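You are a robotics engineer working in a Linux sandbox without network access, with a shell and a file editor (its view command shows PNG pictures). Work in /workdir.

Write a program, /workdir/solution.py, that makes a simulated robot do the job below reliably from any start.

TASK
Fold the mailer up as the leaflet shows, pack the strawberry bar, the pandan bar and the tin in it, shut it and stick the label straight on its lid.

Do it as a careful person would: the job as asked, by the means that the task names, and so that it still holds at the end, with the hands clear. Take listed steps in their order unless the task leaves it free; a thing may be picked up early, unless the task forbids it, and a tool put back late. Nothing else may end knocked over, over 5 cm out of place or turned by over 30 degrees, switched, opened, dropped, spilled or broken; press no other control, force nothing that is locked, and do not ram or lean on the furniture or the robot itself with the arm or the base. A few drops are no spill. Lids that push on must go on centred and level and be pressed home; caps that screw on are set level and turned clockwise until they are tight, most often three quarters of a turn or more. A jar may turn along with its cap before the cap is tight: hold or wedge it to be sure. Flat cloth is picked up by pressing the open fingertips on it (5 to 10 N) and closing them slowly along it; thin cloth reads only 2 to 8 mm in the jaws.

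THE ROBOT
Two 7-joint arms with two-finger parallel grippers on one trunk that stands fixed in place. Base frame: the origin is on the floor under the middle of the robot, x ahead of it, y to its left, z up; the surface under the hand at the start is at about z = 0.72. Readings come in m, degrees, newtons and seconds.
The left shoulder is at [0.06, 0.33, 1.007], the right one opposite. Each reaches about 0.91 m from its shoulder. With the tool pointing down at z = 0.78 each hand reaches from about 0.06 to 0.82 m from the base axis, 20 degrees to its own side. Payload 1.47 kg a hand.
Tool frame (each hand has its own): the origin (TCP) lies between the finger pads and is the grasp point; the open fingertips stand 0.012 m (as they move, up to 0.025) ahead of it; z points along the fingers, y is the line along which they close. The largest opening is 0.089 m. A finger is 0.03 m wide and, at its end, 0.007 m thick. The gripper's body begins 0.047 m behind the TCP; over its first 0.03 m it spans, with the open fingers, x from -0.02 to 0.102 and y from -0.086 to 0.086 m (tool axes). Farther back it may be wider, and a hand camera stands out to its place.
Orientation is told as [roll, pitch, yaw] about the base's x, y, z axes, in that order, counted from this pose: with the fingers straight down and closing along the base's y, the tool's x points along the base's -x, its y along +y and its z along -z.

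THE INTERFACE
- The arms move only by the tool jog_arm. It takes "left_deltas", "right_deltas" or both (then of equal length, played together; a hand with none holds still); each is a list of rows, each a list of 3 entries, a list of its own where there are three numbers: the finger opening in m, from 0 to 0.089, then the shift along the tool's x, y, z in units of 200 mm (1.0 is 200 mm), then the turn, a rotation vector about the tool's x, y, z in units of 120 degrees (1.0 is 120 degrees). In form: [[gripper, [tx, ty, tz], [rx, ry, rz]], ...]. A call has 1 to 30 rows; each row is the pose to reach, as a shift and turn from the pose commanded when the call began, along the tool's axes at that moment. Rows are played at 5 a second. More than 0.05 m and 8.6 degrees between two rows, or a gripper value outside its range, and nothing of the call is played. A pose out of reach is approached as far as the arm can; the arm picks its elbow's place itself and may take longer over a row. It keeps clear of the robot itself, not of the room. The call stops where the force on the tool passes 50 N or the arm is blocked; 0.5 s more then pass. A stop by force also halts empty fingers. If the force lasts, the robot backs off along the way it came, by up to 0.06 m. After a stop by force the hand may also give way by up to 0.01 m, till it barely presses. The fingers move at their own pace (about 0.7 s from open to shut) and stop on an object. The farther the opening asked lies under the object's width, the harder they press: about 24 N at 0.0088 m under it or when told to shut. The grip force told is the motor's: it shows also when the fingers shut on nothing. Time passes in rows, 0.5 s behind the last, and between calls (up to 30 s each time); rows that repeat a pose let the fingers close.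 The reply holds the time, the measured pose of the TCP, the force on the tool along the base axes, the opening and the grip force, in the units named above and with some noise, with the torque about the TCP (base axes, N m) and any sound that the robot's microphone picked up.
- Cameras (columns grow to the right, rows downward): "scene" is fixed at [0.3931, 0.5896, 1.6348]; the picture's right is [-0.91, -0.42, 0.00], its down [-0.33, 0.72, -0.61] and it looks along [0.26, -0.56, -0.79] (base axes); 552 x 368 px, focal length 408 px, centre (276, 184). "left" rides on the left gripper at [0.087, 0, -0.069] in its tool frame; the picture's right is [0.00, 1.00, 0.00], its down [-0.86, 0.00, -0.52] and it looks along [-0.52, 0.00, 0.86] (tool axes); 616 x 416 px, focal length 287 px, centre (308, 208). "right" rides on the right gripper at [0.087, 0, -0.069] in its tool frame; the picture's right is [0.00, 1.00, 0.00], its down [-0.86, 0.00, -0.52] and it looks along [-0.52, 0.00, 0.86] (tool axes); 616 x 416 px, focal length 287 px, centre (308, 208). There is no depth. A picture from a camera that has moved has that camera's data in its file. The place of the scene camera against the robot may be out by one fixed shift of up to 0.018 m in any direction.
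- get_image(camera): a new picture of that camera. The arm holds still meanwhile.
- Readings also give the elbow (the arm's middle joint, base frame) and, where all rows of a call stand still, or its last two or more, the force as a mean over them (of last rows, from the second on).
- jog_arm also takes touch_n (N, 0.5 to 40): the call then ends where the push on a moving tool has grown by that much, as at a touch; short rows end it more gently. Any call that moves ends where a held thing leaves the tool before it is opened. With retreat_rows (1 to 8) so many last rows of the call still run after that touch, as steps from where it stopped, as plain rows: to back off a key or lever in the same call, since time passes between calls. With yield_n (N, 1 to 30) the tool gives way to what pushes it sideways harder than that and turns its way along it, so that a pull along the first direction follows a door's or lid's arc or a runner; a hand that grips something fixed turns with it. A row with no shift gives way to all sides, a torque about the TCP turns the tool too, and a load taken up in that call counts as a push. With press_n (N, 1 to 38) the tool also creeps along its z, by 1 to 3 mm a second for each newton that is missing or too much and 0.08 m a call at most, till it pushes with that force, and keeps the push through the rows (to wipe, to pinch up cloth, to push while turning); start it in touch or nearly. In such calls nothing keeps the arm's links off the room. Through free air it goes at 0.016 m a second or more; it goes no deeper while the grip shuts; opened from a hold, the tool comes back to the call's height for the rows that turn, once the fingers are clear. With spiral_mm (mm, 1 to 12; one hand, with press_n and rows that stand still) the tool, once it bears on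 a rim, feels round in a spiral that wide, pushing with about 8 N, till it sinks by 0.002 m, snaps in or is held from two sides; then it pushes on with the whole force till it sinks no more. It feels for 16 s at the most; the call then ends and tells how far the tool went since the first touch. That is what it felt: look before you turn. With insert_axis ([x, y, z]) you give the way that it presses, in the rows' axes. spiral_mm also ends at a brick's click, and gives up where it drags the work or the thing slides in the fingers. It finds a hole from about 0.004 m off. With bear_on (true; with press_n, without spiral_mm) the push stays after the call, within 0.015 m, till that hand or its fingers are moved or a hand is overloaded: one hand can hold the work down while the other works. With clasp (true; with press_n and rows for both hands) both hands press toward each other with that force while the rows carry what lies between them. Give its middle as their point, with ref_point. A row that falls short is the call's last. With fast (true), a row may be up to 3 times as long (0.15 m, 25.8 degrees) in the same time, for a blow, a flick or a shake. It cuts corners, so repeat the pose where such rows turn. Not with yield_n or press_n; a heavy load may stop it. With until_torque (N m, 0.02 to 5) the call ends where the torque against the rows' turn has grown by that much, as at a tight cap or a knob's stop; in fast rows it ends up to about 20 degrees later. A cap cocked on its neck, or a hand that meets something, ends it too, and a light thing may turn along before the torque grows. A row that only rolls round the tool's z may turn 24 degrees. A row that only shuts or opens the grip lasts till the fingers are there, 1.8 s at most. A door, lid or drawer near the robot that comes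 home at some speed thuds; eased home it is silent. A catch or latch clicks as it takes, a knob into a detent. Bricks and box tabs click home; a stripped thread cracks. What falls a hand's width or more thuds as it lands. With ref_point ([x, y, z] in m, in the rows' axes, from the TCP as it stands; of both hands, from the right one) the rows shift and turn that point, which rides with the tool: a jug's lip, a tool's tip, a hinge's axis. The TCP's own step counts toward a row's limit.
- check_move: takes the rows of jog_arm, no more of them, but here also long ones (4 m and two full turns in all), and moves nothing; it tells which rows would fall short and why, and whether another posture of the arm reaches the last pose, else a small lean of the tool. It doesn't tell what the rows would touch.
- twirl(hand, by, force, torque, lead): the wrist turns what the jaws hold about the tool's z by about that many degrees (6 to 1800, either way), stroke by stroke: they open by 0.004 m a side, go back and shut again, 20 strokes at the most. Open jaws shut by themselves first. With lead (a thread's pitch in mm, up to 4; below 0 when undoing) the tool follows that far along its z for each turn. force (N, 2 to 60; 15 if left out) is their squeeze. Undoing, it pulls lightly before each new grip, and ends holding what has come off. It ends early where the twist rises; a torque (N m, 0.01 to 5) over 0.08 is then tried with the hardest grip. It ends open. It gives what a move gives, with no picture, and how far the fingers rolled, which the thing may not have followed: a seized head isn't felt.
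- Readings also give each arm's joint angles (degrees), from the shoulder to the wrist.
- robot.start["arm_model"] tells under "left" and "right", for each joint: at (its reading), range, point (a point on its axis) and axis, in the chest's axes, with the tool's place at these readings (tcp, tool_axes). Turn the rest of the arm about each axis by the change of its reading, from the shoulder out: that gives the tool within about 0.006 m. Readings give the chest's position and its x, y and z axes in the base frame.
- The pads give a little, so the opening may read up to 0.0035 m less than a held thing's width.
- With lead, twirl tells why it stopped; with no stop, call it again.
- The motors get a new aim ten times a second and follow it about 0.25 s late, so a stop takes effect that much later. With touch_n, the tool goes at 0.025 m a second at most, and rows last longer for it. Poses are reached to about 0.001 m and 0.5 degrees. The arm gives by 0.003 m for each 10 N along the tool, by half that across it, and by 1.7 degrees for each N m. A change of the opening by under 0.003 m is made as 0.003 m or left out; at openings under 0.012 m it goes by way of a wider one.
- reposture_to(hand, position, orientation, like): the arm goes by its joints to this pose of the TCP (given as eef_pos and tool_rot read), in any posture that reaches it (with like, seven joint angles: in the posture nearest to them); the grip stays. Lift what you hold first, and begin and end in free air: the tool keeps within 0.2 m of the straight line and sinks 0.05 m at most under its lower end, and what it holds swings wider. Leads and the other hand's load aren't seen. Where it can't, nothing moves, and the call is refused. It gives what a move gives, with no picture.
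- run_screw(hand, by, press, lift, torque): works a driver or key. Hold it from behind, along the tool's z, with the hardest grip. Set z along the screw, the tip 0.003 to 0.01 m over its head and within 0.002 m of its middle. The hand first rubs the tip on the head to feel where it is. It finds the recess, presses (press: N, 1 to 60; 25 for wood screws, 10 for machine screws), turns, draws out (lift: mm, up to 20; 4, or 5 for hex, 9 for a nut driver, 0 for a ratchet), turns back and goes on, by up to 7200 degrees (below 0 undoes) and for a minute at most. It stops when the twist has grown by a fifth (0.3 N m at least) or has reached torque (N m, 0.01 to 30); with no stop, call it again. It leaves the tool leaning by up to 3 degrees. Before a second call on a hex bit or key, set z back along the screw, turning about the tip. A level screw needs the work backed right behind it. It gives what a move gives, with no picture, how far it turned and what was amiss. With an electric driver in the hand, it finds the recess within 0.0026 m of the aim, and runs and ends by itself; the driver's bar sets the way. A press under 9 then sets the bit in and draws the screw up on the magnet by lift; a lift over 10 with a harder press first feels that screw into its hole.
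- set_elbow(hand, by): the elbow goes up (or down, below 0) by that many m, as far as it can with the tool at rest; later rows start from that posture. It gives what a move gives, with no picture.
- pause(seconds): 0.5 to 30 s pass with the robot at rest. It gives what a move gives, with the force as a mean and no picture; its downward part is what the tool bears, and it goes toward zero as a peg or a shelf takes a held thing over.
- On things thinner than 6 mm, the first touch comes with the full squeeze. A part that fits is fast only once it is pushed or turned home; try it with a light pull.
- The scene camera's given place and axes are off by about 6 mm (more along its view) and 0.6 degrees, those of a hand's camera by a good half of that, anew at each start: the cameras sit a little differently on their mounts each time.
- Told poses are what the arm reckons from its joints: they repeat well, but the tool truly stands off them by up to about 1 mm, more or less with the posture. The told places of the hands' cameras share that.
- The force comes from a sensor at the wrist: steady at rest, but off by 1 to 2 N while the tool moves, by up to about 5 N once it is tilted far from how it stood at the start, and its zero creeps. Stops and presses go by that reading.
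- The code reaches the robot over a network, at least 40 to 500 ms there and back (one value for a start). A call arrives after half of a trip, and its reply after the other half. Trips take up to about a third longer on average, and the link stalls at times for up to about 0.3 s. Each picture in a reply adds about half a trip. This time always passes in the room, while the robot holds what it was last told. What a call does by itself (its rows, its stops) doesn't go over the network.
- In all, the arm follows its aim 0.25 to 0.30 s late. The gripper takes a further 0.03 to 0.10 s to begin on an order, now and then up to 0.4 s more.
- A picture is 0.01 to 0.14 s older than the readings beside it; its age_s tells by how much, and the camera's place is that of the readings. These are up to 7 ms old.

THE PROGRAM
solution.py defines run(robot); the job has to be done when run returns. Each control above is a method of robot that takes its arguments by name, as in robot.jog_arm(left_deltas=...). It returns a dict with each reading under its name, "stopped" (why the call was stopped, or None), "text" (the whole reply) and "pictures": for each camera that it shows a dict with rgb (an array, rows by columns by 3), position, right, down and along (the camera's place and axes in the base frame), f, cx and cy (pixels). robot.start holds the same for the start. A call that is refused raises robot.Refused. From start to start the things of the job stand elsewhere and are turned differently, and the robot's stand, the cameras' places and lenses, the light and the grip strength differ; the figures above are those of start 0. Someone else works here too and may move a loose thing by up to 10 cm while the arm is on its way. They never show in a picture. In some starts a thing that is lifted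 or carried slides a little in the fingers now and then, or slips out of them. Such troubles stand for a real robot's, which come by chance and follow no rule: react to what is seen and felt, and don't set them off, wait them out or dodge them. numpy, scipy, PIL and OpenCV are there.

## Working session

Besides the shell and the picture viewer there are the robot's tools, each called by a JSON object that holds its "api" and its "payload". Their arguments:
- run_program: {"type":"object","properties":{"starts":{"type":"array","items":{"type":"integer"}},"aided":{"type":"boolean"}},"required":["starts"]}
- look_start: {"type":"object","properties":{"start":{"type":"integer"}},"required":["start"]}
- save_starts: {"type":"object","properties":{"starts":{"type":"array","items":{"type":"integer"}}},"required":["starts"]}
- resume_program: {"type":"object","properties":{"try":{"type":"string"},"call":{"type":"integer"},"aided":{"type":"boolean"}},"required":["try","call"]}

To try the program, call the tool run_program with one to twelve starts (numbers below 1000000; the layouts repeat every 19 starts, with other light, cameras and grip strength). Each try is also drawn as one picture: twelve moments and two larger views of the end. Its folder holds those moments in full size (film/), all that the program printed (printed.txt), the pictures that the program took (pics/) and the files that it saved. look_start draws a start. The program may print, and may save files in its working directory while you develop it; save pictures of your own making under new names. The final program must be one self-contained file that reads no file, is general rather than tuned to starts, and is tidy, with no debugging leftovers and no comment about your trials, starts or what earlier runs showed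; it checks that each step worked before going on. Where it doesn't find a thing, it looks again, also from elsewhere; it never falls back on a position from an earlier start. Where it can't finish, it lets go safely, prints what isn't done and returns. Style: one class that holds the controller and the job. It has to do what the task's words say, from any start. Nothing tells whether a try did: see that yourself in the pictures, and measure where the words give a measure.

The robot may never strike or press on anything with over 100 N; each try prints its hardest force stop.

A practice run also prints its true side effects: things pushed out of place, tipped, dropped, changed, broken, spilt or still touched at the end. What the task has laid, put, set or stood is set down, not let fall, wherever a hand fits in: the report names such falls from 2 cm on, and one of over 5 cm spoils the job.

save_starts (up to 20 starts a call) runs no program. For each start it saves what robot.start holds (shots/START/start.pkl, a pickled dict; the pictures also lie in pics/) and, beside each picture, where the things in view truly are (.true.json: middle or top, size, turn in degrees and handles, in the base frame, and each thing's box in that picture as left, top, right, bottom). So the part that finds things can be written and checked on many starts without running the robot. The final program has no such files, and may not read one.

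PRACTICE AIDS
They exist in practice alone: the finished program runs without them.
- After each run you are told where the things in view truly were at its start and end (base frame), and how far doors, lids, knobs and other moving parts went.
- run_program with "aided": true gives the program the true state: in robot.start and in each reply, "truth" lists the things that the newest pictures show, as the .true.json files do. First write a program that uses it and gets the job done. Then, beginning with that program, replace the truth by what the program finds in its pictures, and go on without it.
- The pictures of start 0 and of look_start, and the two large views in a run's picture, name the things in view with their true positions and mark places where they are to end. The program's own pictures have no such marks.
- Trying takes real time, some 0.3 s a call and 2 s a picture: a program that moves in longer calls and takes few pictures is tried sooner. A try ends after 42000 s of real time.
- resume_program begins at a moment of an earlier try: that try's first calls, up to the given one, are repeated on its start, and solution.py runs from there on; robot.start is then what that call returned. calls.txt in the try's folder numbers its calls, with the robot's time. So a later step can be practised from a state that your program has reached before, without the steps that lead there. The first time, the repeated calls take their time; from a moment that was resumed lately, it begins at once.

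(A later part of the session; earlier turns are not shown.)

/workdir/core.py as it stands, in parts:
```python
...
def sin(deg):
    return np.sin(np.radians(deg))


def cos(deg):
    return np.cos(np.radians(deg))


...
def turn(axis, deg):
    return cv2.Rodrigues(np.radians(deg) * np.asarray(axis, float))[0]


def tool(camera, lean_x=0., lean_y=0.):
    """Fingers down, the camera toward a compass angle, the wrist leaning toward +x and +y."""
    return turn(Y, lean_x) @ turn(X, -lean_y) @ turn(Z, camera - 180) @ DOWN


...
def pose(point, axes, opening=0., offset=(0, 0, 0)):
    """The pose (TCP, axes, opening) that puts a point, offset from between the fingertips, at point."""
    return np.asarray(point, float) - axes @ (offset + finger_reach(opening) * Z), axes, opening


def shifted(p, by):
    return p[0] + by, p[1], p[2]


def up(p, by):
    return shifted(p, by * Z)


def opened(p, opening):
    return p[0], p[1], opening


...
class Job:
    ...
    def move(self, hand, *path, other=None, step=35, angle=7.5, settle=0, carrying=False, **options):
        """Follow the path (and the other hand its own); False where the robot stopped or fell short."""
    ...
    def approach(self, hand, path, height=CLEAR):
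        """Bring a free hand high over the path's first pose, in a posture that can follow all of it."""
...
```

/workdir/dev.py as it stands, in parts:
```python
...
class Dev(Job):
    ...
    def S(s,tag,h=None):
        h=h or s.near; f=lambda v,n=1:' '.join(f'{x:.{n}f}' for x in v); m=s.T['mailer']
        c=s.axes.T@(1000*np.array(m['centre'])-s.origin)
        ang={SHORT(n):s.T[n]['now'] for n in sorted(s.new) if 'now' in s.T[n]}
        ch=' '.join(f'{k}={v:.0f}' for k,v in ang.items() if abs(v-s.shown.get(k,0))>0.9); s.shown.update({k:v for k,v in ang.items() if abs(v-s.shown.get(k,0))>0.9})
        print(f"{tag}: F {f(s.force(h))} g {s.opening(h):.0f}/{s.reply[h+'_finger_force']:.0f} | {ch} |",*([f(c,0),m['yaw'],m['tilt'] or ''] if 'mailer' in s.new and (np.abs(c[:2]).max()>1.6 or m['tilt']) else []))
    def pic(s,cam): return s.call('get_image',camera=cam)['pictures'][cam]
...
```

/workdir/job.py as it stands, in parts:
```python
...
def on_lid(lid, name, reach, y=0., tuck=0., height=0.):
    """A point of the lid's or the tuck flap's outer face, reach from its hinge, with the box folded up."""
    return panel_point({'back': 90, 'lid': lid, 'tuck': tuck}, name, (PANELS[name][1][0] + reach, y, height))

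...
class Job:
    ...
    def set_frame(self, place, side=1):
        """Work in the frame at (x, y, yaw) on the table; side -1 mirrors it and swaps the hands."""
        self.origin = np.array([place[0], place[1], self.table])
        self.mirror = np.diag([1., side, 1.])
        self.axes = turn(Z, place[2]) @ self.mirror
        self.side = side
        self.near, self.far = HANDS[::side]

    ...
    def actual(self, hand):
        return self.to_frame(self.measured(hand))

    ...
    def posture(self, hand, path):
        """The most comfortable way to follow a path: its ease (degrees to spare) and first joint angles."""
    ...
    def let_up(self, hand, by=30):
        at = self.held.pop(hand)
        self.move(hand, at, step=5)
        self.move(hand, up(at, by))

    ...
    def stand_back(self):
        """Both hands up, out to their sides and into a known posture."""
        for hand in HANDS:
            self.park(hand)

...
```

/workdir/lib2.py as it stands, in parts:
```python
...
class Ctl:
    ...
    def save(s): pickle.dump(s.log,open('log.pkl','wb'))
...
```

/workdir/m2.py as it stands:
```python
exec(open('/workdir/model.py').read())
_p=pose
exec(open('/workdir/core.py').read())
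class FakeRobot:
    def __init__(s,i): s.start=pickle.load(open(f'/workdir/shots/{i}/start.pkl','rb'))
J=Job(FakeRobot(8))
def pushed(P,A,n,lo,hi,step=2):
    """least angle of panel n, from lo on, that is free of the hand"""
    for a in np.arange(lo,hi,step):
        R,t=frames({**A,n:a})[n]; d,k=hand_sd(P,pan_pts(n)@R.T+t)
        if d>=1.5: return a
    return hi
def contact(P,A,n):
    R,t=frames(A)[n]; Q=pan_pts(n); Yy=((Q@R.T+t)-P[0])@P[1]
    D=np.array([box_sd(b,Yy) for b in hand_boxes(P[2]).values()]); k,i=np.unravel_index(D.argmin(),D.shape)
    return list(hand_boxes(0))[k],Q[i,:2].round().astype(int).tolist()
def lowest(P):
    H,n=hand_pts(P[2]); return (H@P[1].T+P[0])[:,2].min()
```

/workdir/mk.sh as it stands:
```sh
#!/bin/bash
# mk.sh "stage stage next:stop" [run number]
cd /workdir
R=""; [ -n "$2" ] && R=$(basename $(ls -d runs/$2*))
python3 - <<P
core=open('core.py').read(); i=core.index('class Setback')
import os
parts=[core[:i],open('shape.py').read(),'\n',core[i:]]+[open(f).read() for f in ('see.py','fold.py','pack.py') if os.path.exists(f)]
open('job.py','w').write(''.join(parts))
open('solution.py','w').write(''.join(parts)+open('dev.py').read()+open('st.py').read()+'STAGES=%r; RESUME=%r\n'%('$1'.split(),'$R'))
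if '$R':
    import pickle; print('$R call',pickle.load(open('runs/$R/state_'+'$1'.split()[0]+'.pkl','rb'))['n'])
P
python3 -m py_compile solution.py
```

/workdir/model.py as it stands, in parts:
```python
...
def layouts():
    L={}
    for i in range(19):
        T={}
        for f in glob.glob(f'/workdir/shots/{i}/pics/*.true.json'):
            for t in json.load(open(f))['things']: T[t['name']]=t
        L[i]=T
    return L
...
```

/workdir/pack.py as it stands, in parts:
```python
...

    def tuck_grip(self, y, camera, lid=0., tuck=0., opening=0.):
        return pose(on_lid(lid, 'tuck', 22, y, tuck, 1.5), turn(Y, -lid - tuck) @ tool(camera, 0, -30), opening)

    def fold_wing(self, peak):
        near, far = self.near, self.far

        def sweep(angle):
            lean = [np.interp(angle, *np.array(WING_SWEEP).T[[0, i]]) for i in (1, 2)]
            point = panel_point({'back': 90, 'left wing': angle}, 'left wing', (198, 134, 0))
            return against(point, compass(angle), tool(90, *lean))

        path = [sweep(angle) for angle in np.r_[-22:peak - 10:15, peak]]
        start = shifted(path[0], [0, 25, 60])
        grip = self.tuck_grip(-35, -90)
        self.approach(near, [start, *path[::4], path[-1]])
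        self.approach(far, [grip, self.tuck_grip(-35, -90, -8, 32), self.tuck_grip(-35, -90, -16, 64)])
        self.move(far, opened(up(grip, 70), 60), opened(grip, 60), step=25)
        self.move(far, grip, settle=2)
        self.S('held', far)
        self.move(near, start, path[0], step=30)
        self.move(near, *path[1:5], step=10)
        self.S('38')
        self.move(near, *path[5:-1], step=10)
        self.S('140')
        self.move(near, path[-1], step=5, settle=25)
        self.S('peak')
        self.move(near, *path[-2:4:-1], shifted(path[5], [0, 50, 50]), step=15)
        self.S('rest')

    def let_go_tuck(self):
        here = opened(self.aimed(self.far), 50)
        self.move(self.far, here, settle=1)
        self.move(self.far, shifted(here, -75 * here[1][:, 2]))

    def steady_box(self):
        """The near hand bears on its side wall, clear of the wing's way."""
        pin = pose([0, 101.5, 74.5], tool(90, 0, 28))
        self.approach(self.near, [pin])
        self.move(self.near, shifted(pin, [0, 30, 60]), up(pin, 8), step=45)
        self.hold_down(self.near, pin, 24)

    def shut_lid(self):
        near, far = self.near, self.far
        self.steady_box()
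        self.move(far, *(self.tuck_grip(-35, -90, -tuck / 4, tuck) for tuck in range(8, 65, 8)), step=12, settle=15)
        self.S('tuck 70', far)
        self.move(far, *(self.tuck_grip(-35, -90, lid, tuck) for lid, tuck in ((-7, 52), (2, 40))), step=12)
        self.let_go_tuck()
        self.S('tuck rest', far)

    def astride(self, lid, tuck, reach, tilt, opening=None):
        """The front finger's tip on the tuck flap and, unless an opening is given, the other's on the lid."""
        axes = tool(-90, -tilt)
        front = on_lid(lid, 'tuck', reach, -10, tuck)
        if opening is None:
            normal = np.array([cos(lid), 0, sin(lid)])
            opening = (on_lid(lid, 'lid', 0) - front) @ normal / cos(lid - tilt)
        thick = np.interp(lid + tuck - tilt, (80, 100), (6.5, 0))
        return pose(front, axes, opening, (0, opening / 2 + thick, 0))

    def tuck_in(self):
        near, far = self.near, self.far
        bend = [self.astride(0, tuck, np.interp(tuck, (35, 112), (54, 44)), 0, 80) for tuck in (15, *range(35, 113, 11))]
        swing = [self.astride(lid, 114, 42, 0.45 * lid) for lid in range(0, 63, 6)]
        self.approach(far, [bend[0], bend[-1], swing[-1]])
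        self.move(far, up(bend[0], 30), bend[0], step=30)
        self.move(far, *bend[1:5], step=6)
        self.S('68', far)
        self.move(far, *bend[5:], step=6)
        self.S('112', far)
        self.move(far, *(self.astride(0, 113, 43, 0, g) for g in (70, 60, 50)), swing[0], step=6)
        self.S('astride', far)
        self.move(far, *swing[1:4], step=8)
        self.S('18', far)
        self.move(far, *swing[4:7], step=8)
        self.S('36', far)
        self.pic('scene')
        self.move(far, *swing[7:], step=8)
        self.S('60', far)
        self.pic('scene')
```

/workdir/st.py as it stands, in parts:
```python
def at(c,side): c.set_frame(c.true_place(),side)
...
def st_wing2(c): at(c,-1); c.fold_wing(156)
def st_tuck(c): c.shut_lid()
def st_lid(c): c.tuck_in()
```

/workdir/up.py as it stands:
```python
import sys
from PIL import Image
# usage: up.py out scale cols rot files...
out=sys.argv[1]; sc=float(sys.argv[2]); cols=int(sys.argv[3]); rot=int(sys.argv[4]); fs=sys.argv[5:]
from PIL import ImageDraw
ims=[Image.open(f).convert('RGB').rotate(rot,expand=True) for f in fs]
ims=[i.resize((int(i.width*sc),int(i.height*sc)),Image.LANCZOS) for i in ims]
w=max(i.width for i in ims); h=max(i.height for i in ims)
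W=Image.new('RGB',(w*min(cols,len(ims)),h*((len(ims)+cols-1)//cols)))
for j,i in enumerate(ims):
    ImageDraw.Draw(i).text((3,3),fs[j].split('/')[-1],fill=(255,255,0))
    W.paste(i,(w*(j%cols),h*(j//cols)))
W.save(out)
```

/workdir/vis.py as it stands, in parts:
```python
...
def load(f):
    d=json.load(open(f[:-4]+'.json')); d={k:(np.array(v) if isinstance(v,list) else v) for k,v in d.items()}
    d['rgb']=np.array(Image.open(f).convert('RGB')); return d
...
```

```bash
cd /workdir && python3 - <<'E'
s=open('pack.py').read()
i=s.index("    def tuck_grip"); j=s.index("    def fold_wing")
s=s[:i]+s[j:]
s=s.replace("grip = self.tuck_grip(-35, -90)","grip = pose(on_lid(0, 'tuck', 22, -35, 0, 1.5), tool(-90, 0, -25))")
s=s.replace("[grip, self.tuck_grip(-35, -90, -8, 32), self.tuck_grip(-35, -90, -16, 64)])","[grip])")
i=s.index("    def shut_lid"); j=s.index("    def astride")
s=s[:i]+'''    def crease_tuck(self):
        far = self.far
        bend = [pose(on_lid(0, 'tuck', 44, -56, tuck, 1.5), turn(Y, -tuck) @ tool(-90, 0, -80)) for tuck in range(0, 97, 12)]
        start = opened(shifted(bend[0], [0, -60, 10]), 56)
        self.steady_box()
        self.approach(far, [start, *bend[::4]])
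        self.move(far, start, opened(bend[0], 56), step=25)
        self.move(far, bend[0], settle=2)
        self.S('pinched', far)
        self.move(far, *bend[1:], step=12, settle=15)
        self.S('tuck 96', far)
        self.move(far, *bend[-2:4:-1], step=12)
        self.let_go_tuck()
        self.pic('scene')
        self.S('tuck rest', far)

'''+s[j:]
s=s.replace("np.interp(tuck, (35, 112), (54, 44)), 0, 80) for tuck in (15, *range(35, 113, 11))]","np.interp(tuck, (57, 112), (50, 44)), 0, 80) for tuck in (30, *range(46, 113, 11))]")
s=s.replace("*bend[1:5], step=6)\n        self.S('68'","*bend[1:5], step=6)\n        self.S('79'")
s+='''
        def pressing(lid, opening):
            return pose(on_lid(lid, 'lid', 74, -10), tool(-90, np.interp(lid, (60, 90), (-27, -8))), opening, (0, -opening / 2, 0))

        self.move(far, pressing(65, 52), pressing(69, 60), pressing(73, 68), step=4)
        self.S('73', far)
        self.move(far, pressing(80, 72), pressing(86, 72), step=4)
        self.S('86', far)
        self.move(far, pressing(90, 72), step=2, settle=10)
        self.S('90', far)
        self.move(far, up(pressing(90, 72), 30), shifted(pressing(90, 72), [0, -80, 120]))
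        self.pic('scene'); self.S('free', far)
'''
open('pack.py','w').write(s)
s=open('st.py').read()
s=s.replace("def st_tuck(c): c.shut_lid()","def st_tuck(c): c.let_go_tuck(); at(c,-1); c.crease_tuck()")
open('st.py','w').write(s)
E
./mk.sh "tuck lid next:stop" 048
```

```text
048_start8 call 332
```

{"api": "resume_program", "payload": {"try": "048_start8", "call": 332, "aided": true}}

```text
start 8: the program ran to its end; ended at 712 s after 34 calls; force stops 0; side effects: mailer right side is still touched; mailer right roll is still touched; picture: runs/049_start8/film.png
truly, at the start (base frame, m): mailer middle [0.415, 0.062, 0.721], turned -90.0 degrees; strawberry bar middle [0.591, -0.286, 0.735], turned 170.0 degrees; mailer inside top [0.419, 0.062, 0.723], turned -90.0 degrees; pandan bar middle [0.58, -0.359, 0.735], turned 173.0 degrees; tin middle [0.479, -0.305, 0.738], turned 172.0 degrees; label middle [0.549, 0.342, 0.795], turned -88.0 degrees; mailer left back ear middle [0.508, 0.177, 0.721], turned to 0.0 degrees (shut 90.0, open 0.0); mailer left lid wing middle [0.601, 0.171, 0.721], turned to 0.0 degrees (shut 90.0, open 0.0); mailer back wall middle [0.509, 0.061, 0.721], turned to -0.0 degrees (shut 90.0, open 0.0); mailer left outer wall middle [0.415, 0.193, 0.721], turned to -0.0 degrees (shut 90.0, open 0.0); mailer left wall top middle [0.416, 0.234, 0.721], turned to 0.0 degrees (shut 90.0, open 0.0); mailer lid middle [0.601, 0.061, 0.721], turned to -0.0 degrees (shut 90.0, open 0.0); label feeder middle [0.586, 0.343, 0.757], turned -88.0 degrees; mailer left inner wall middle [0.416, 0.274, 0.721], turned to 0.0 degrees (shut 90.0, open 0.0); mailer left front ear middle [0.323, 0.178, 0.721], turned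 to -0.0 degrees (shut 90.0, open 0.0); mailer tuck flap middle [0.69, 0.06, 0.721], turned to -0.0 degrees (shut 90.0, open 0.0)
truly, at the end (base frame, m): pandan bar middle [0.551, -0.271, 0.735], turned -138.0 degrees; label middle [0.549, 0.342, 0.795], turned -88.0 degrees; mailer right wall top middle [0.435, -0.149, 0.797], turned to 88.9 degrees (shut 90.0, open 0.0); mailer right lid wing middle [0.434, -0.142, 0.769], turned to 89.2 degrees (shut 90.0, open 0.0); mailer right outer wall middle [0.435, -0.153, 0.759], turned to 89.8 degrees (shut 90.0, open 0.0); mailer lid middle [0.423, -0.06, 0.797], turned to 88.2 degrees (shut 90.0, open 0.0); mailer back wall middle [0.478, -0.053, 0.759], turned to 91.0 degrees (shut 90.0, open 0.0); mailer front wall middle [0.366, -0.068, 0.759], turned to 89.3 degrees (shut 90.0, open 0.0); mailer left wall top middle [0.41, 0.029, 0.796], turned to 93.7 degrees (shut 90.0, open 0.0); mailer left lid wing middle [0.412, 0.021, 0.769], turned to 90.5 degrees (shut 90.0, open 0.0); mailer left outer wall middle [0.41, 0.033, 0.759], turned to 89.7 degrees (shut 90.0, open 0.0); sample board middle [0.547, -0.31, 0.723], turned 172.0 degrees; near empty carton flap middle [0.779, -0.135, 1.004], turned to 212.0 degrees (shut 0.0, open 190.0); label feeder middle [0.586, 0.343, 0.757], turned -88.0 degrees
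truly, parts that move: mailer left back ear turns from 90 (shut) to 0 (open) degrees: 0 at the start, 0 to 0 on the way, 0 at the end; mailer left lid wing turns from 90 (shut) to 0 (open) degrees: 0 at the start, 0 to 90.5 on the way, 90.5 at the end; mailer back wall turns from 90 (shut) to 0 (open) degrees: -0 at the start, -0 to 91 on the way, 91 at the end; mailer left outer wall turns from 90 (shut) to 0 (open) degrees: -0 at the start, -0 to 89.7 on the way, 89.7 at the end; mailer left wall top turns from 90 (shut) to 0 (open) degrees: 0 at the start, 0 to 93.8 on the way, 93.7 at the end; mailer lid turns from 90 (shut) to 0 (open) degrees: -0 at the start, -0.7 to 88.2 on the way, 88.2 at the end; mailer left inner wall turns from 90 (shut) to 0 (open) degrees: 0 at the start, 0 to 85.7 on the way, 85.7 at the end; mailer left front ear turns from 90 (shut) to 0 (open) degrees: -0 at the start, -0 to -0 on the way, -0 at the end
== tuck @332 t=653
pinched: F 1.7 -1.7 0.0 g 3/25 |  |
tuck 96: F 1.2 -2.7 -0.2 g 3/25 | lid=2 |
tuck rest: F 1.8 -2.0 0.0 g 50/0 | tuck=53 |
== lid @350 t=685
  ease left 7 [ 72  25 -44  77  17  84 128]
79: F -0.1 -0.5 2.3 g 80/1 | lid=3 tuck=73 |
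112: F -0.8 -0.6 3.9 g 81/2 | lid=4 tuck=107 |
astride: F -0.1 -0.1 2.8 g 41/0 | lid=3 tuck=111 |
18: F 1.0 -0.4 3.9 g 41/2 | back=91 lid=15 tuck=113 |
36: F -0.3 -1.8 5.4 g 42/4 | lid=33 |
60: F -1.4 -1.0 4.2 g 48/2 | lid=57 |
73: F 3.0 -1.5 2.5 g 68/2 | lid=70 tuck=104 |
86: F 0.9 -0.7 2.7 g 72/1 | lid=84 Rw=89 tuck=96 |
90: F -0.5 -0.4 2.5 g 72/0 | lid=88 tuck=92 |
free: F 0.2 -0.5 0.6 g 72/0 |  |
== next @366 t=712
```

View /workdir/runs/049_start8/film.png

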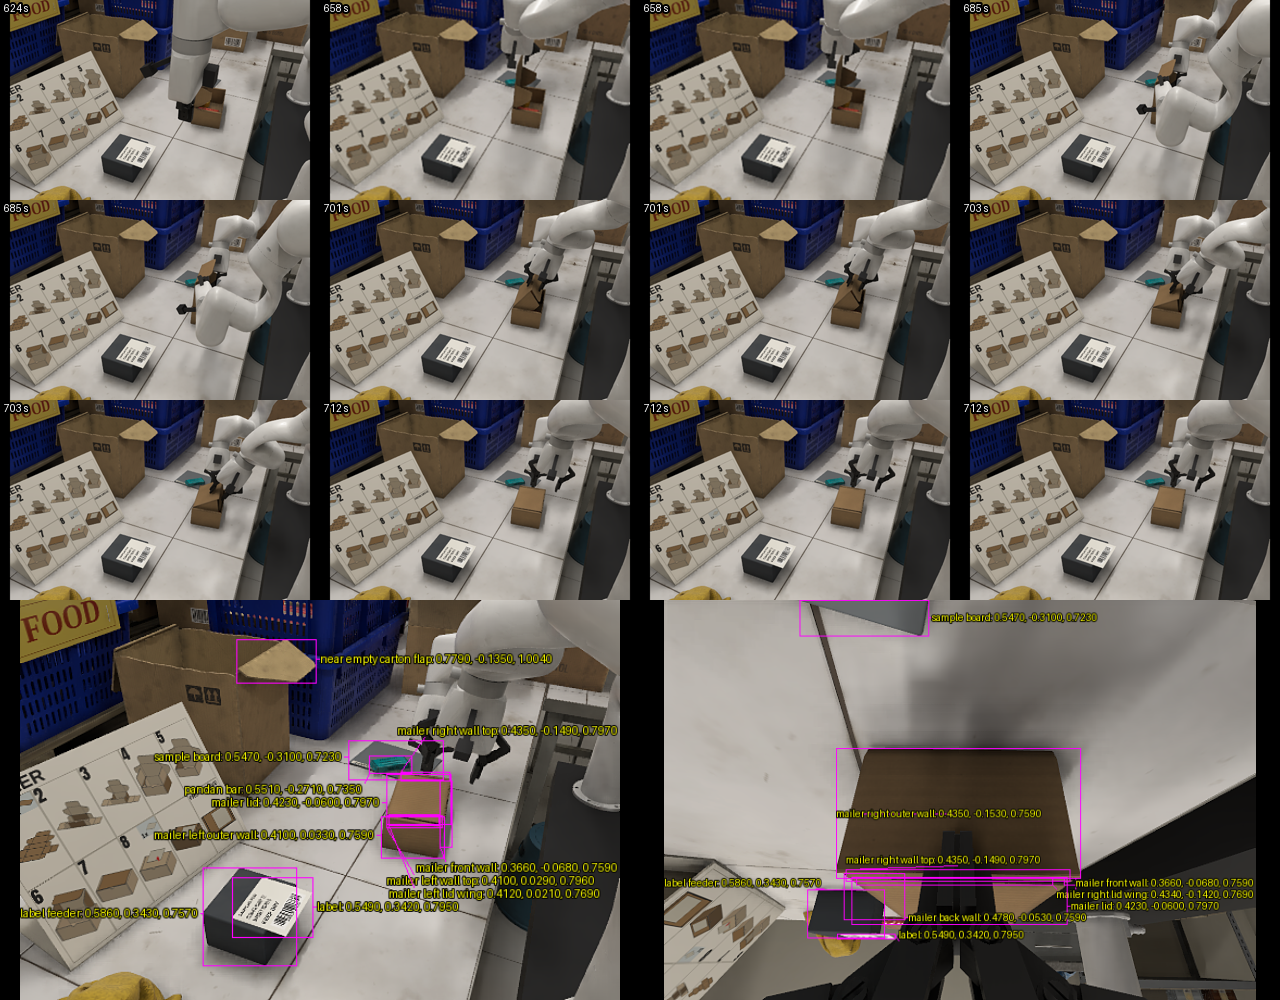

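```bash
cd /workdir && cat >> pack.py <<'E'

    def press_lid(self):
        top = pose([-40, -10, 78.3], tool(-90))
        self.move(self.far, up(top, 30), up(top, 8), step=30, settle=2)
        for d in (0, -3, -6, -9):
            ok = Job.move(self, self.far, up(top, d), step=2, settle=2, touch_n=12)
            self.S(f'press {d} z {self.actual(self.far)[0][2] - 24.4:.1f}', self.far)
            if not ok:
                break
        self.move(self.far, up(top, 40))
        self.let_up(self.near)
        self.stand_back()

    # ---- label

    def label_grip(self, opening=0., slope=0.):
        """The pinch on the label's near edge, in a frame at the label's middle."""
        axes = turn(Y, slope) @ turn(Z, -35) @ tool(90, -82)
        return pose([-33, 6, 0], axes, opening)

    def take_label(self, height):
        hand = 'left'
        grip = up(self.label_grip(), height)
        start = opened(shifted(grip, [-45, 20, 3]), 20)
        self.approach(hand, [start, grip])
        self.move(hand, up(start, 60), start, step=45)
        self.pic('left')
        self.move(hand, opened(grip, 20), step=10)
        self.move(hand, grip, settle=3)
        self.S('pinched', hand); self.pic('left')
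        for d in ([-5, 0, 5], [-15, 0, 12], [-30, 0, 22], [-50, 0, 35], [-80, 0, 50]):
            self.move(hand, shifted(grip, d), step=4, settle=1, carrying=True)
            self.S(f"pull {d} {self.T['label']['centre']} {self.T['label']['yaw']} {self.T['label']['tilt']} {self.T['label']['foot_top_z']}", hand)
            if d[0] in (-15, -50, -80): self.pic('left')
        self.pic('scene')
E
cat >> st.py <<'E'
def st_press(c): c.press_lid(); c.pic('scene'); c.S('shut')
def st_peel(c):
    t=c.T['label']; c.set_frame((1000*t['centre'][0],1000*t['centre'][1],(t['yaw']+180)%180-90)); c.take_label(75)
E
cp runs/049_start8/state_next.pkl runs/049_start8/state_press.pkl; ./mk.sh "press peel next:stop" 049
cat > t7.py <<'E'
exec(open('m2.py').read()); exec(open('job.py').read()); J=Job(FakeRobot(8))
L=layouts()
for i in range(19):
    t=L[i].get('label'); f=L[i].get('label feeder'); m=L[i]['mailer']
    if t: print(i,t['centre'],(t['yaw']+180)%180-90,f and f['centre'],m['centre'])
for psi in (0,-35,-60,-90):
  for cam in (90,-90):
    P=lambda s:pose([-33,6,80],turn(Y,s)@turn(Z,psi)@tool(cam,-82))
    out=[]
    for i in range(19):
        t=L[i].get('label')
        if t: J.set_frame((1000*t['centre'][0],1000*t['centre'][1],(t['yaw']+180)%180-90)); out.append(round(J.posture('left',[up(P(0),100),P(0)])[0]))
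    out.append('|')
    for y,yaw in ((-60,8),(60,-8)):
        for x in (350,420,490,560):
            J.set_frame((x,y-20,yaw)); out.append(round(J.posture('left',[up(P(15),100),P(15)])[0]))
    print(psi,cam,*out)
E
python3 t7.py
```

```text
049_start8 call 366
0 [0.713, 0.31, 0.795] 11.0 None [0.498, 0.005, 0.721]
1 [0.544, 0.245, 0.795] -3.0 None [0.372, -0.025, 0.721]
2 [0.652, 0.405, 0.795] -23.0 [0.686, 0.39, 0.757] [0.453, 0.088, 0.721]
3 [0.532, 0.311, 0.795] -11.0 [0.568, 0.303, 0.757] [0.424, 0.041, 0.721]
4 [0.566, 0.267, 0.795] -16.0 [0.601, 0.257, 0.757] [0.377, -0.013, 0.721]
5 [0.562, 0.351, 0.795] -17.0 [0.597, 0.34, 0.757] [0.388, 0.1, 0.721]
6 [0.583, 0.296, 0.795] -7.0 None [0.401, 0.029, 0.721]
7 [0.564, 0.363, 0.795] 16.0 [0.599, 0.373, 0.757] [0.419, 0.091, 0.721]
8 [0.549, 0.342, 0.795] 2.0 [0.586, 0.343, 0.757] [0.415, 0.062, 0.721]
9 [0.662, 0.394, 0.795] -7.0 None [0.451, 0.027, 0.721]
10 [0.674, 0.364, 0.795] 22.0 None [0.504, 0.124, 0.721]
11 [0.591, 0.378, 0.795] 7.0 None [0.407, 0.073, 0.721]
12 [0.637, 0.365, 0.795] 24.0 None [0.405, 0.082, 0.721]
13 [0.537, 0.44, 0.795] 13.0 None [0.346, 0.15, 0.721]
14 [0.733, 0.386, 0.795] 1.0 [0.77, 0.387, 0.757] [0.524, 0.162, 0.721]
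15 [0.536, 0.333, 0.795] 18.0 None [0.376, 0.03, 0.721]
16 [0.691, 0.333, 0.795] -30.0 [0.723, 0.315, 0.757] [0.56, 0.016, 0.721]
17 [0.639, 0.349, 0.795] -3.0 None [0.467, 0.007, 0.721]
18 [0.628, 0.374, 0.795] -15.0 None [0.39, 0.007, 0.721]
0 90 21 2 34 3 9 18 -5 9 -99 14 23 -99 26 -99 17 6 34 -3 26 | 36 36 35 33 20 18 22 30
0 -90 23 2 34 3 9 13 -2 9 -99 16 23 -99 26 -99 16 11 33 4 26 | 36 36 35 35 20 19 23 30
-35 90 34 20 36 29 31 35 33 18 26 35 16 31 13 27 34 6 36 34 35 | 21 27 29 34 -99 -3 12 25
-35 -90 30 15 36 25 31 35 28 14 19 35 18 26 13 20 34 6 36 34 35 | 23 27 21 32 -99 -2 12 24
-60 90 34 35 37 36 36 37 36 32 36 36 34 35 34 36 35 30 25 36 36 | -1 4 12 29 1 16 25 34
-60 -90 34 35 33 36 36 37 36 32 36 36 34 35 34 36 35 22 23 36 36 | -7 6 18 33 -1 12 25 34
-90 90 36 37 -99 37 37 37 37 36 37 -6 36 37 36 37 -99 36 -99 37 1 | 23 31 34 34 23 36 36 36
-90 -90 33 37 -99 37 37 37 37 36 37 -7 36 37 36 37 -99 36 -99 35 2 | 18 29 34 34 26 36 35 30
```

{"api": "resume_program", "payload": {"try": "049_start8", "call": 366, "aided": true}}

```text
start 8: the program ran to its end; ended at 752 s after 28 calls; force stops 0; side effects: address is still touched; picture: runs/050_start8/film.png
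truly, at the start (base frame, m): mailer middle [0.415, 0.062, 0.721], turned -90.0 degrees; strawberry bar middle [0.591, -0.286, 0.735], turned 170.0 degrees; mailer inside top [0.419, 0.062, 0.723], turned -90.0 degrees; pandan bar middle [0.58, -0.359, 0.735], turned 173.0 degrees; tin middle [0.479, -0.305, 0.738], turned 172.0 degrees; label middle [0.549, 0.342, 0.795], turned -88.0 degrees; mailer left back ear middle [0.508, 0.177, 0.721], turned to 0.0 degrees (shut 90.0, open 0.0); mailer left lid wing middle [0.601, 0.171, 0.721], turned to 0.0 degrees (shut 90.0, open 0.0); mailer back wall middle [0.509, 0.061, 0.721], turned to -0.0 degrees (shut 90.0, open 0.0); mailer left outer wall middle [0.415, 0.193, 0.721], turned to -0.0 degrees (shut 90.0, open 0.0); mailer left wall top middle [0.416, 0.234, 0.721], turned to 0.0 degrees (shut 90.0, open 0.0); mailer lid middle [0.601, 0.061, 0.721], turned to -0.0 degrees (shut 90.0, open 0.0); label feeder middle [0.586, 0.343, 0.757], turned -88.0 degrees; mailer left inner wall middle [0.416, 0.274, 0.721], turned to 0.0 degrees (shut 90.0, open 0.0); mailer left front ear middle [0.323, 0.178, 0.721], turned to -0.0 degrees (shut 90.0, open 0.0); mailer tuck flap middle [0.69, 0.06, 0.721], turned to -0.0 degrees (shut 90.0, open 0.0)
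truly, at the end (base frame, m): pandan bar middle [0.551, -0.271, 0.735], turned -138.0 degrees; label middle [0.468, 0.343, 0.83], turned -82.0 degrees; label feeder middle [0.488, 0.35, 0.782], turned -82.0 degrees; mailer left wall top middle [0.41, 0.03, 0.796], turned to 93.7 degrees (shut 90.0, open 0.0); mailer left outer wall middle [0.409, 0.033, 0.759], turned to 89.7 degrees (shut 90.0, open 0.0); mailer right wall top middle [0.434, -0.149, 0.797], turned to 88.8 degrees (shut 90.0, open 0.0); yellow t-shirt middle [0.671, 0.603, 0.752], its own corners (two of the hem, then the upper outer ends) [[0.675, 0.524, 0.721], [0.668, 0.596, 0.721], [0.769, 0.652, 0.721], [0.594, 0.548, 0.721]], the middle of its top edge [0.694, 0.687, 0.725], 21% lying open; sample board middle [0.547, -0.31, 0.723], turned 172.0 degrees; mailer right outer wall middle [0.435, -0.152, 0.759], turned to 89.6 degrees (shut 90.0, open 0.0); mailer right lid wing middle [0.435, -0.141, 0.766], turned to 89.2 degrees (shut 90.0, open 0.0); mailer right inner wall middle [0.434, -0.145, 0.76], turned to 90.6 degrees (shut 90.0, open 0.0); mailer lid middle [0.422, -0.059, 0.794], turned to 91.5 degrees (shut 90.0, open 0.0); mailer back wall middle [0.477, -0.052, 0.759], turned to 90.9 degrees (shut 90.0, open 0.0); mailer tuck flap middle [0.369, -0.067, 0.758], turned to 88.2 degrees (shut 90.0, open 0.0); mailer front wall middle [0.366, -0.067, 0.759], turned to 89.4 degrees (shut 90.0, open 0.0); mailer leaflet middle [0.861, 0.314, 0.853], turned -99.0 degrees
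truly, parts that move: mailer left back ear turns from 90 (shut) to 0 (open) degrees: 0 at the start, 0 to 89.5 on the way, 89.5 at the end; mailer left lid wing turns from 90 (shut) to 0 (open) degrees: 0 at the start, 0 to 90.5 on the way, 90.4 at the end; mailer back wall turns from 90 (shut) to 0 (open) degrees: -0 at the start, -0 to 91 on the way, 90.9 at the end; mailer left outer wall turns from 90 (shut) to 0 (open) degrees: -0 at the start, -0 to 89.7 on the way, 89.7 at the end; mailer left wall top turns from 90 (shut) to 0 (open) degrees: 0 at the start, 0 to 93.7 on the way, 93.7 at the end; mailer lid turns from 90 (shut) to 0 (open) degrees: -0 at the start, -0 to 91.5 on the way, 91.5 at the end; mailer left inner wall turns from 90 (shut) to 0 (open) degrees: 0 at the start, 0 to 85.7 on the way, 85.7 at the end; mailer left front ear turns from 90 (shut) to 0 (open) degrees: -0 at the start, -0 to 89.5 on the way, 89.5 at the end
== press @366 t=712
press 0 z 78.1: F 0.1 -0.5 1.7 g 0/22 |  |
press -3 z 75.0: F 0.7 0.1 1.5 g 0/23 | lid=91 tuck=89 |
press -6 z 73.7: F -0.2 -1.3 5.1 g 0/22 |  |
press -9 z 73.6: F -2.0 -4.0 11.7 g 0/22 |  |
shut: F -0.3 0.2 0.3 g 0/22 |  |
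== peel @379 t=733
  ease left 14 [-35 -32  -4 161  94  69 -38]
pinched: F 2.1 2.7 2.3 g 2/24 |  | -141 -396 1 -82.0 
pull [-5, 0, 5] [0.547, 0.342, 0.797] -88.0 0 [0.794, 0.801]: F 10.1 2.0 -7.9 g 2/24 |  | -141 -396 1 -82.0 
pull [-15, 0, 12] [0.533, 0.343, 0.802] -87.0 2 [0.797, 0.807]: F 4.0 2.4 -12.7 g 1/24 |  | -141 -396 1 -82.0 
pull [-30, 0, 22] [0.52, 0.343, 0.811] -84.0 9 [0.802, 0.819]: F 3.1 3.1 -12.3 g 1/24 |  | -141 -396 1 -82.0 
pull [-50, 0, 35] [0.499, 0.343, 0.82] -83.0 14 [0.805, 0.835]: F 4.8 2.2 -16.2 g 2/24 |  | -141 -396 1 -82.0 
pull [-80, 0, 50] [0.468, 0.343, 0.83] -82.0 23 [0.809, 0.852]: F 4.0 2.7 -17.5 g 4/26 |  | -141 -396 1 -82.0 
== next @394 t=752
```

```bash
cd /workdir && python3 up.py v/a.png 0.68 3 0 runs/050*/pics/*_left.png $(ls runs/050*/pics/*_scene.png | tail -1)
```

```text
(no output)
```

View /workdir/v/a.png

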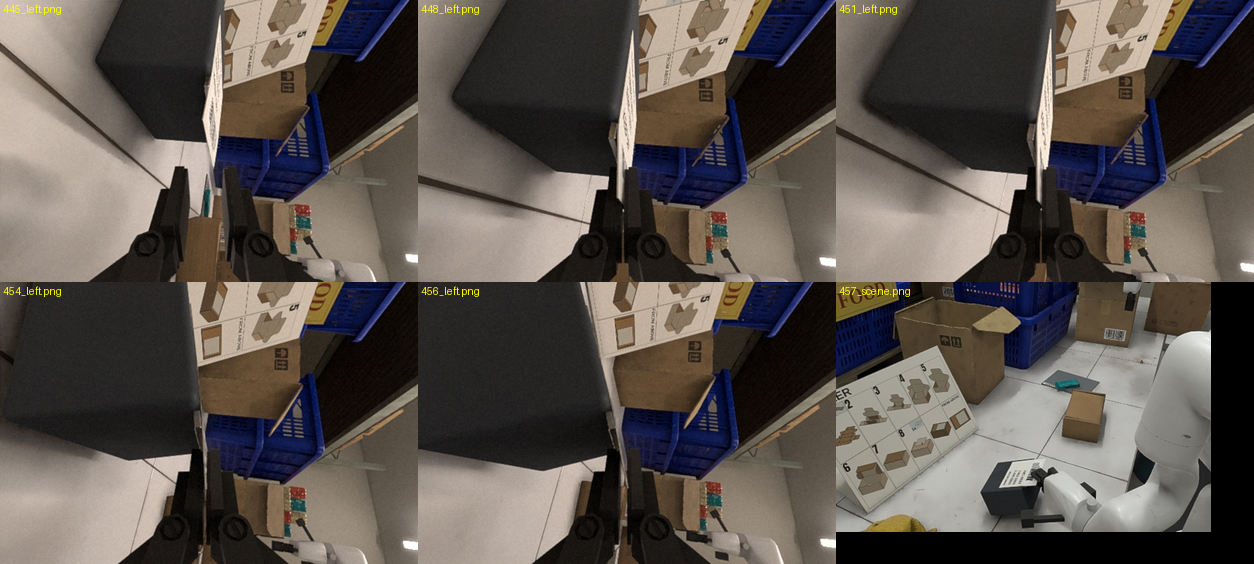

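```bash
cd /workdir && python3 - <<'E'
from PIL import Image
W=Image.new('RGB',(1300,900))
for i,n in enumerate((446,448,451,456)):
    im=Image.open(f'runs/050_start8/pics/{n}_left.png').crop((260,0,350,325)).rotate(90,expand=True).resize((1300,225),Image.LANCZOS)
    W.paste(im.point(lambda v:255*(v/255)**0.6),(0,225*i))
W.save('v/a.png')
E
```

```text
Traceback (most recent call last):
  File "<stdin>", line 4, in <module>
FileNotFoundError: [Errno 2] No such file or directory: 'runs/050_start8/pics/446_left.png'
```

View /workdir/v/a.png

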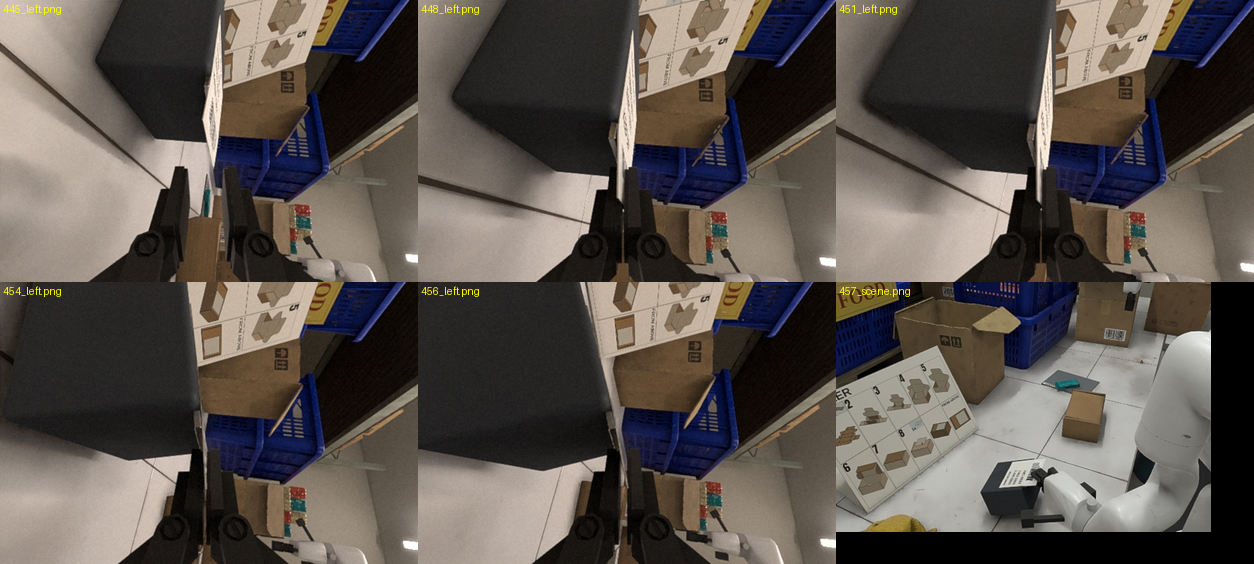

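```bash
cd /workdir && python3 - <<'E'
from PIL import Image
W=Image.new('RGB',(1300,1120))
for i,n in enumerate((445,448,451,456)):
    im=Image.open(f'runs/050_start8/pics/{n}_left.png').crop((270,0,340,325)).rotate(90,expand=True).resize((1300,280),Image.LANCZOS)
    W.paste(im.point(lambda v:255*(v/255)**0.6),(0,280*i))
W.save('v/a.png')
E
```

```text
(no output)
```

View /workdir/v/a.png

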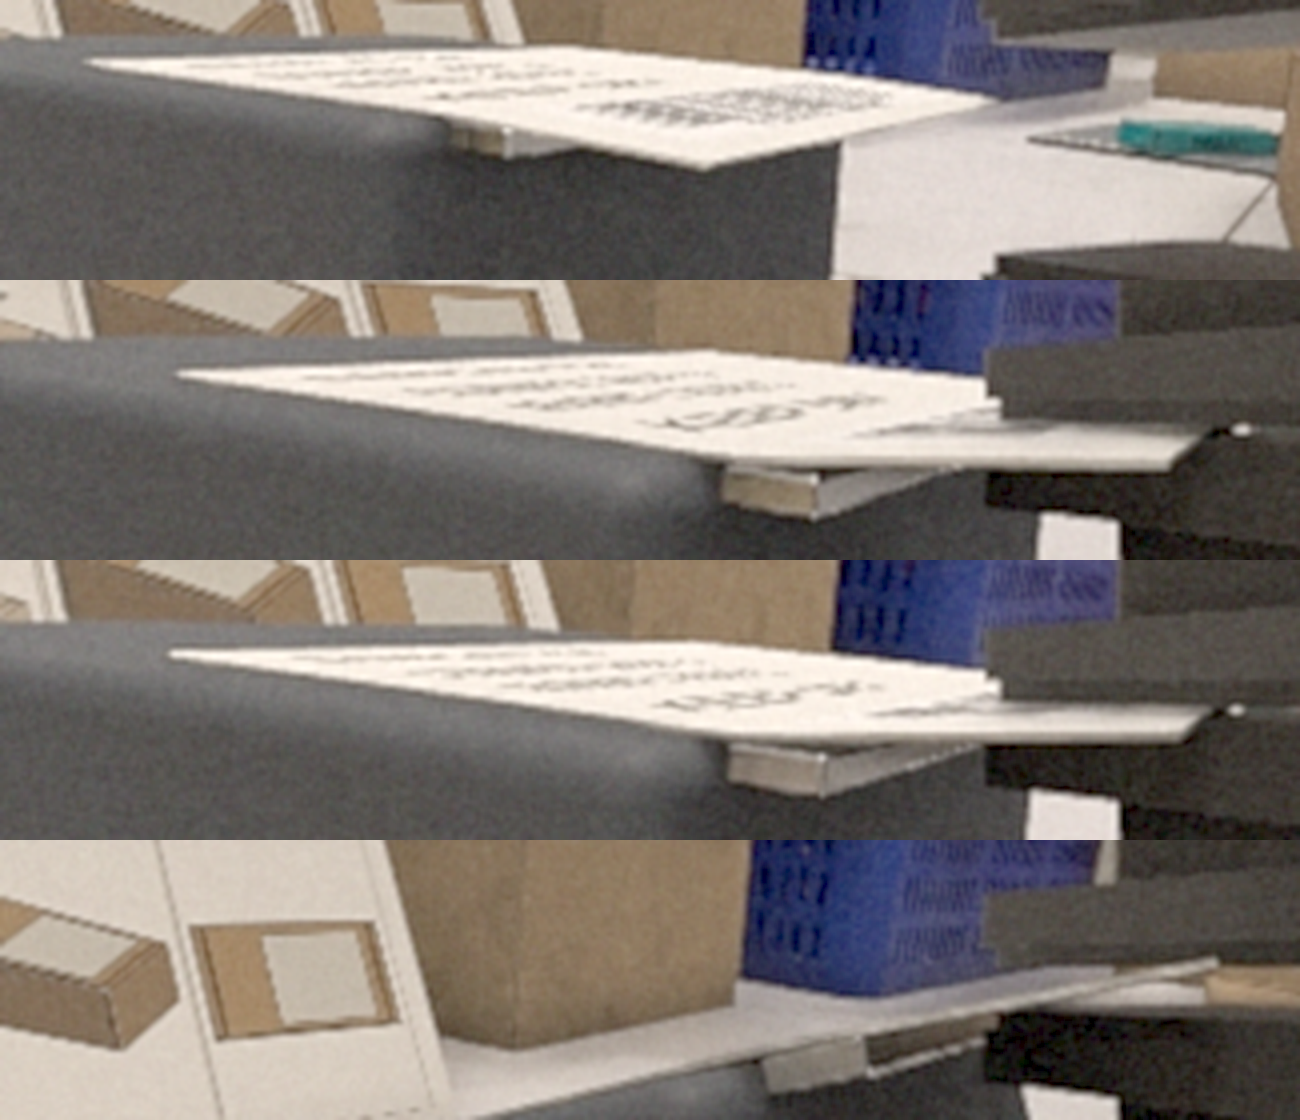

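```bash
cd /workdir && python3 - <<'E'
from vis import *
np.set_printoptions(suppress=True,precision=1)
def ray(n,X,Y):
    p=load(f'runs/050_start8/pics/{n}_left.png'); v=X/4; u=340-(Y%280)/4
    d=p['along']+(u-p['cx'])/p['f']*p['right']+(v-p['cy'])/p['f']*p['down']; return p['position'],d/np.linalg.norm(d)
def tri(*R):
    A=sum(np.eye(3)-np.outer(d,d) for o,d in R); b=sum((np.eye(3)-np.outer(d,d))@o for o,d in R); x=np.linalg.solve(A,b)
    c,s=np.cos(np.radians(2)),np.sin(np.radians(2)); return np.array([[c,s,0],[-s,c,0],[0,0,1]])@(x*1000-[549,342,720])
print('far corner',tri(ray(445,88,62),ray(448,178,375)))
print('near corner',tri(ray(445,706,166),ray(448,1170,466)))
print('plate front bottom',tri(ray(445,508,155),ray(448,817,515)))
print('plate back bottom',tri(ray(445,456,148),ray(448,722,502)))
print('plate front top',tri(ray(445,508,132),ray(448,817,478)))
print('far right corner',tri(ray(445,575,46),ray(448,715,351)))
E
```

```text
far corner [44.3 51.8 73.2]
near corner [-51.1  56.2  74.8]
plate front bottom [-26.6  54.5  70.2]
plate back bottom [-17.4  52.   69.5]
plate front top [-26.2  54.1  72.6]
far right corner [ 40.1 -46.3  74.4]
```

```bash
cd /workdir && python3 - <<'E'
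s=open('pack.py').read()
i=s.index("        for d in ([-5, 0, 5]")
s=s[:i]+'''        def peeled(angle, front, out=0.):
            rot = turn(Y, angle)
            hinge = np.array([-15.3, 0, height])
            return hinge + [front, 0, 0] + rot @ (grip[0] - hinge - [front + out, 0, 0]), rot @ grip[1], 0.

        for d in ((20, 0, 0), (40, 0, 0), (60, 0, 0), (60, 0, 1.5), (60, 10, 1.5), (60, 20, 1.5), (60, 30, 1.5), (60, 45, 1.5), (60, 61, 1.5), (60, 61, 12)):
            ok = Job.move(self, hand, peeled(*d), step=4, angle=5, settle=1, carrying=True, touch_n=8)
            t = self.T['label']
            self.S(f"pull {d} {t['centre']} {t['yaw']} {t['tilt']} {t['foot_top_z']} {self.T['label feeder']['centre']}", hand)
            if d[0] == 60 and d[1] in (0, 20, 45, 61): self.pic('left')
            if not ok: break
        self.pic('scene')
'''
s=s.replace("return pose([-33, 6, 0], axes, opening)","return pose([-36, 6, 0], axes, opening)")
s=s.replace("        self.pic('left')\n        self.move(hand, opened(grip, 20)","        self.move(hand, opened(grip, 20)").replace("self.S('pinched', hand); self.pic('left')","self.S('pinched', hand)")
open('pack.py','w').write(s)
E
./mk.sh "peel next:stop" 050
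```

```text
050_start8 call 379
```

{"api": "resume_program", "payload": {"try": "050_start8", "call": 379, "aided": true}}

```text
start 8: the program ran to its end; ended at 749 s after 12 calls; force stops 0; side effects: address is still touched; picture: runs/051_start8/film.png
truly, at the start (base frame, m): mailer middle [0.415, 0.062, 0.721], turned -90.0 degrees; strawberry bar middle [0.591, -0.286, 0.735], turned 170.0 degrees; mailer inside top [0.419, 0.062, 0.723], turned -90.0 degrees; pandan bar middle [0.58, -0.359, 0.735], turned 173.0 degrees; tin middle [0.479, -0.305, 0.738], turned 172.0 degrees; label middle [0.549, 0.342, 0.795], turned -88.0 degrees; mailer left back ear middle [0.508, 0.177, 0.721], turned to 0.0 degrees (shut 90.0, open 0.0); mailer left lid wing middle [0.601, 0.171, 0.721], turned to 0.0 degrees (shut 90.0, open 0.0); mailer back wall middle [0.509, 0.061, 0.721], turned to -0.0 degrees (shut 90.0, open 0.0); mailer left outer wall middle [0.415, 0.193, 0.721], turned to -0.0 degrees (shut 90.0, open 0.0); mailer left wall top middle [0.416, 0.234, 0.721], turned to 0.0 degrees (shut 90.0, open 0.0); mailer lid middle [0.601, 0.061, 0.721], turned to -0.0 degrees (shut 90.0, open 0.0); label feeder middle [0.586, 0.343, 0.757], turned -88.0 degrees; mailer left inner wall middle [0.416, 0.274, 0.721], turned to 0.0 degrees (shut 90.0, open 0.0); mailer left front ear middle [0.323, 0.178, 0.721], turned to -0.0 degrees (shut 90.0, open 0.0); mailer tuck flap middle [0.69, 0.06, 0.721], turned to -0.0 degrees (shut 90.0, open 0.0)
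truly, at the end (base frame, m): pandan bar middle [0.551, -0.271, 0.735], turned -138.0 degrees; label middle [0.547, 0.339, 0.81], turned -93.0 degrees; label feeder middle [0.586, 0.343, 0.757], turned -88.0 degrees; yellow t-shirt middle [0.671, 0.603, 0.752], its own corners (two of the hem, then the upper outer ends) [[0.675, 0.524, 0.721], [0.668, 0.596, 0.721], [0.769, 0.652, 0.721], [0.594, 0.548, 0.721]], the middle of its top edge [0.694, 0.687, 0.725], 21% lying open; mailer leaflet middle [0.861, 0.314, 0.853], turned -99.0 degrees; mailer left wall top middle [0.41, 0.03, 0.796], turned to 93.7 degrees (shut 90.0, open 0.0); mailer left outer wall middle [0.409, 0.033, 0.759], turned to 89.7 degrees (shut 90.0, open 0.0); mailer right wall top middle [0.434, -0.149, 0.797], turned to 88.8 degrees (shut 90.0, open 0.0); sample board middle [0.547, -0.31, 0.723], turned 172.0 degrees; mailer right outer wall middle [0.435, -0.152, 0.759], turned to 89.6 degrees (shut 90.0, open 0.0); mailer right lid wing middle [0.435, -0.141, 0.766], turned to 89.2 degrees (shut 90.0, open 0.0); mailer back wall middle [0.477, -0.052, 0.759], turned to 90.9 degrees (shut 90.0, open 0.0); mailer lid middle [0.422, -0.059, 0.794], turned to 91.5 degrees (shut 90.0, open 0.0); mailer front wall middle [0.366, -0.067, 0.759], turned to 89.4 degrees (shut 90.0, open 0.0); mailer tuck flap middle [0.369, -0.067, 0.758], turned to 88.2 degrees (shut 90.0, open 0.0)
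truly, parts that move: mailer left back ear turns from 90 (shut) to 0 (open) degrees: 0 at the start, 0 to 0 on the way, 0 at the end; mailer left lid wing turns from 90 (shut) to 0 (open) degrees: 0 at the start, 0 to 90.5 on the way, 90.4 at the end; mailer back wall turns from 90 (shut) to 0 (open) degrees: -0 at the start, -0 to 91 on the way, 90.9 at the end; mailer left outer wall turns from 90 (shut) to 0 (open) degrees: -0 at the start, -0 to 89.7 on the way, 89.7 at the end; mailer left wall top turns from 90 (shut) to 0 (open) degrees: 0 at the start, 0 to 93.7 on the way, 93.7 at the end; mailer lid turns from 90 (shut) to 0 (open) degrees: -0 at the start, -0 to 91.5 on the way, 91.5 at the end; mailer left inner wall turns from 90 (shut) to 0 (open) degrees: 0 at the start, 0 to 85.7 on the way, 85.7 at the end; mailer left front ear turns from 90 (shut) to 0 (open) degrees: -0 at the start, -0 to -0 on the way, -0 at the end
== peel @379 t=733
  ease left 14 [-35 -33  -4 161  94  69 -38]
pinched: F 1.9 2.8 2.3 g 2/24 |  | -141 -396 1 -82.0 
pull (20, 0, 0) [0.55, 0.341, 0.803] -89.0 1 [0.795, 0.811] [0.586, 0.343, 0.757]: F 1.7 3.2 2.8 g 1/24 |  | -141 -396 1 -82.0 
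pull (40, 0, 0) [0.549, 0.341, 0.807] -91.0 8 [0.795, 0.82] [0.586, 0.343, 0.757]: F 1.2 1.9 4.1 g 1/24 |  | -141 -396 1 -82.0 
pull (60, 0, 0) [0.547, 0.34, 0.81] -93.0 0 [0.795, 0.824] [0.586, 0.343, 0.757]: F 2.5 2.5 3.0 g 0/24 |  | -141 -396 1 -82.0 
pull (60, 0, 1.5) [0.547, 0.34, 0.81] -93.0 0 [0.795, 0.824] [0.586, 0.343, 0.757]: F 4.9 2.6 0.7 g 0/24 |  |
pull (60, 10, 1.5) [0.547, 0.339, 0.81] -93.0 0 [0.795, 0.824] [0.586, 0.343, 0.757]: F -1.1 2.3 0.8 g 0/24 |  |
== next @391 t=749
```

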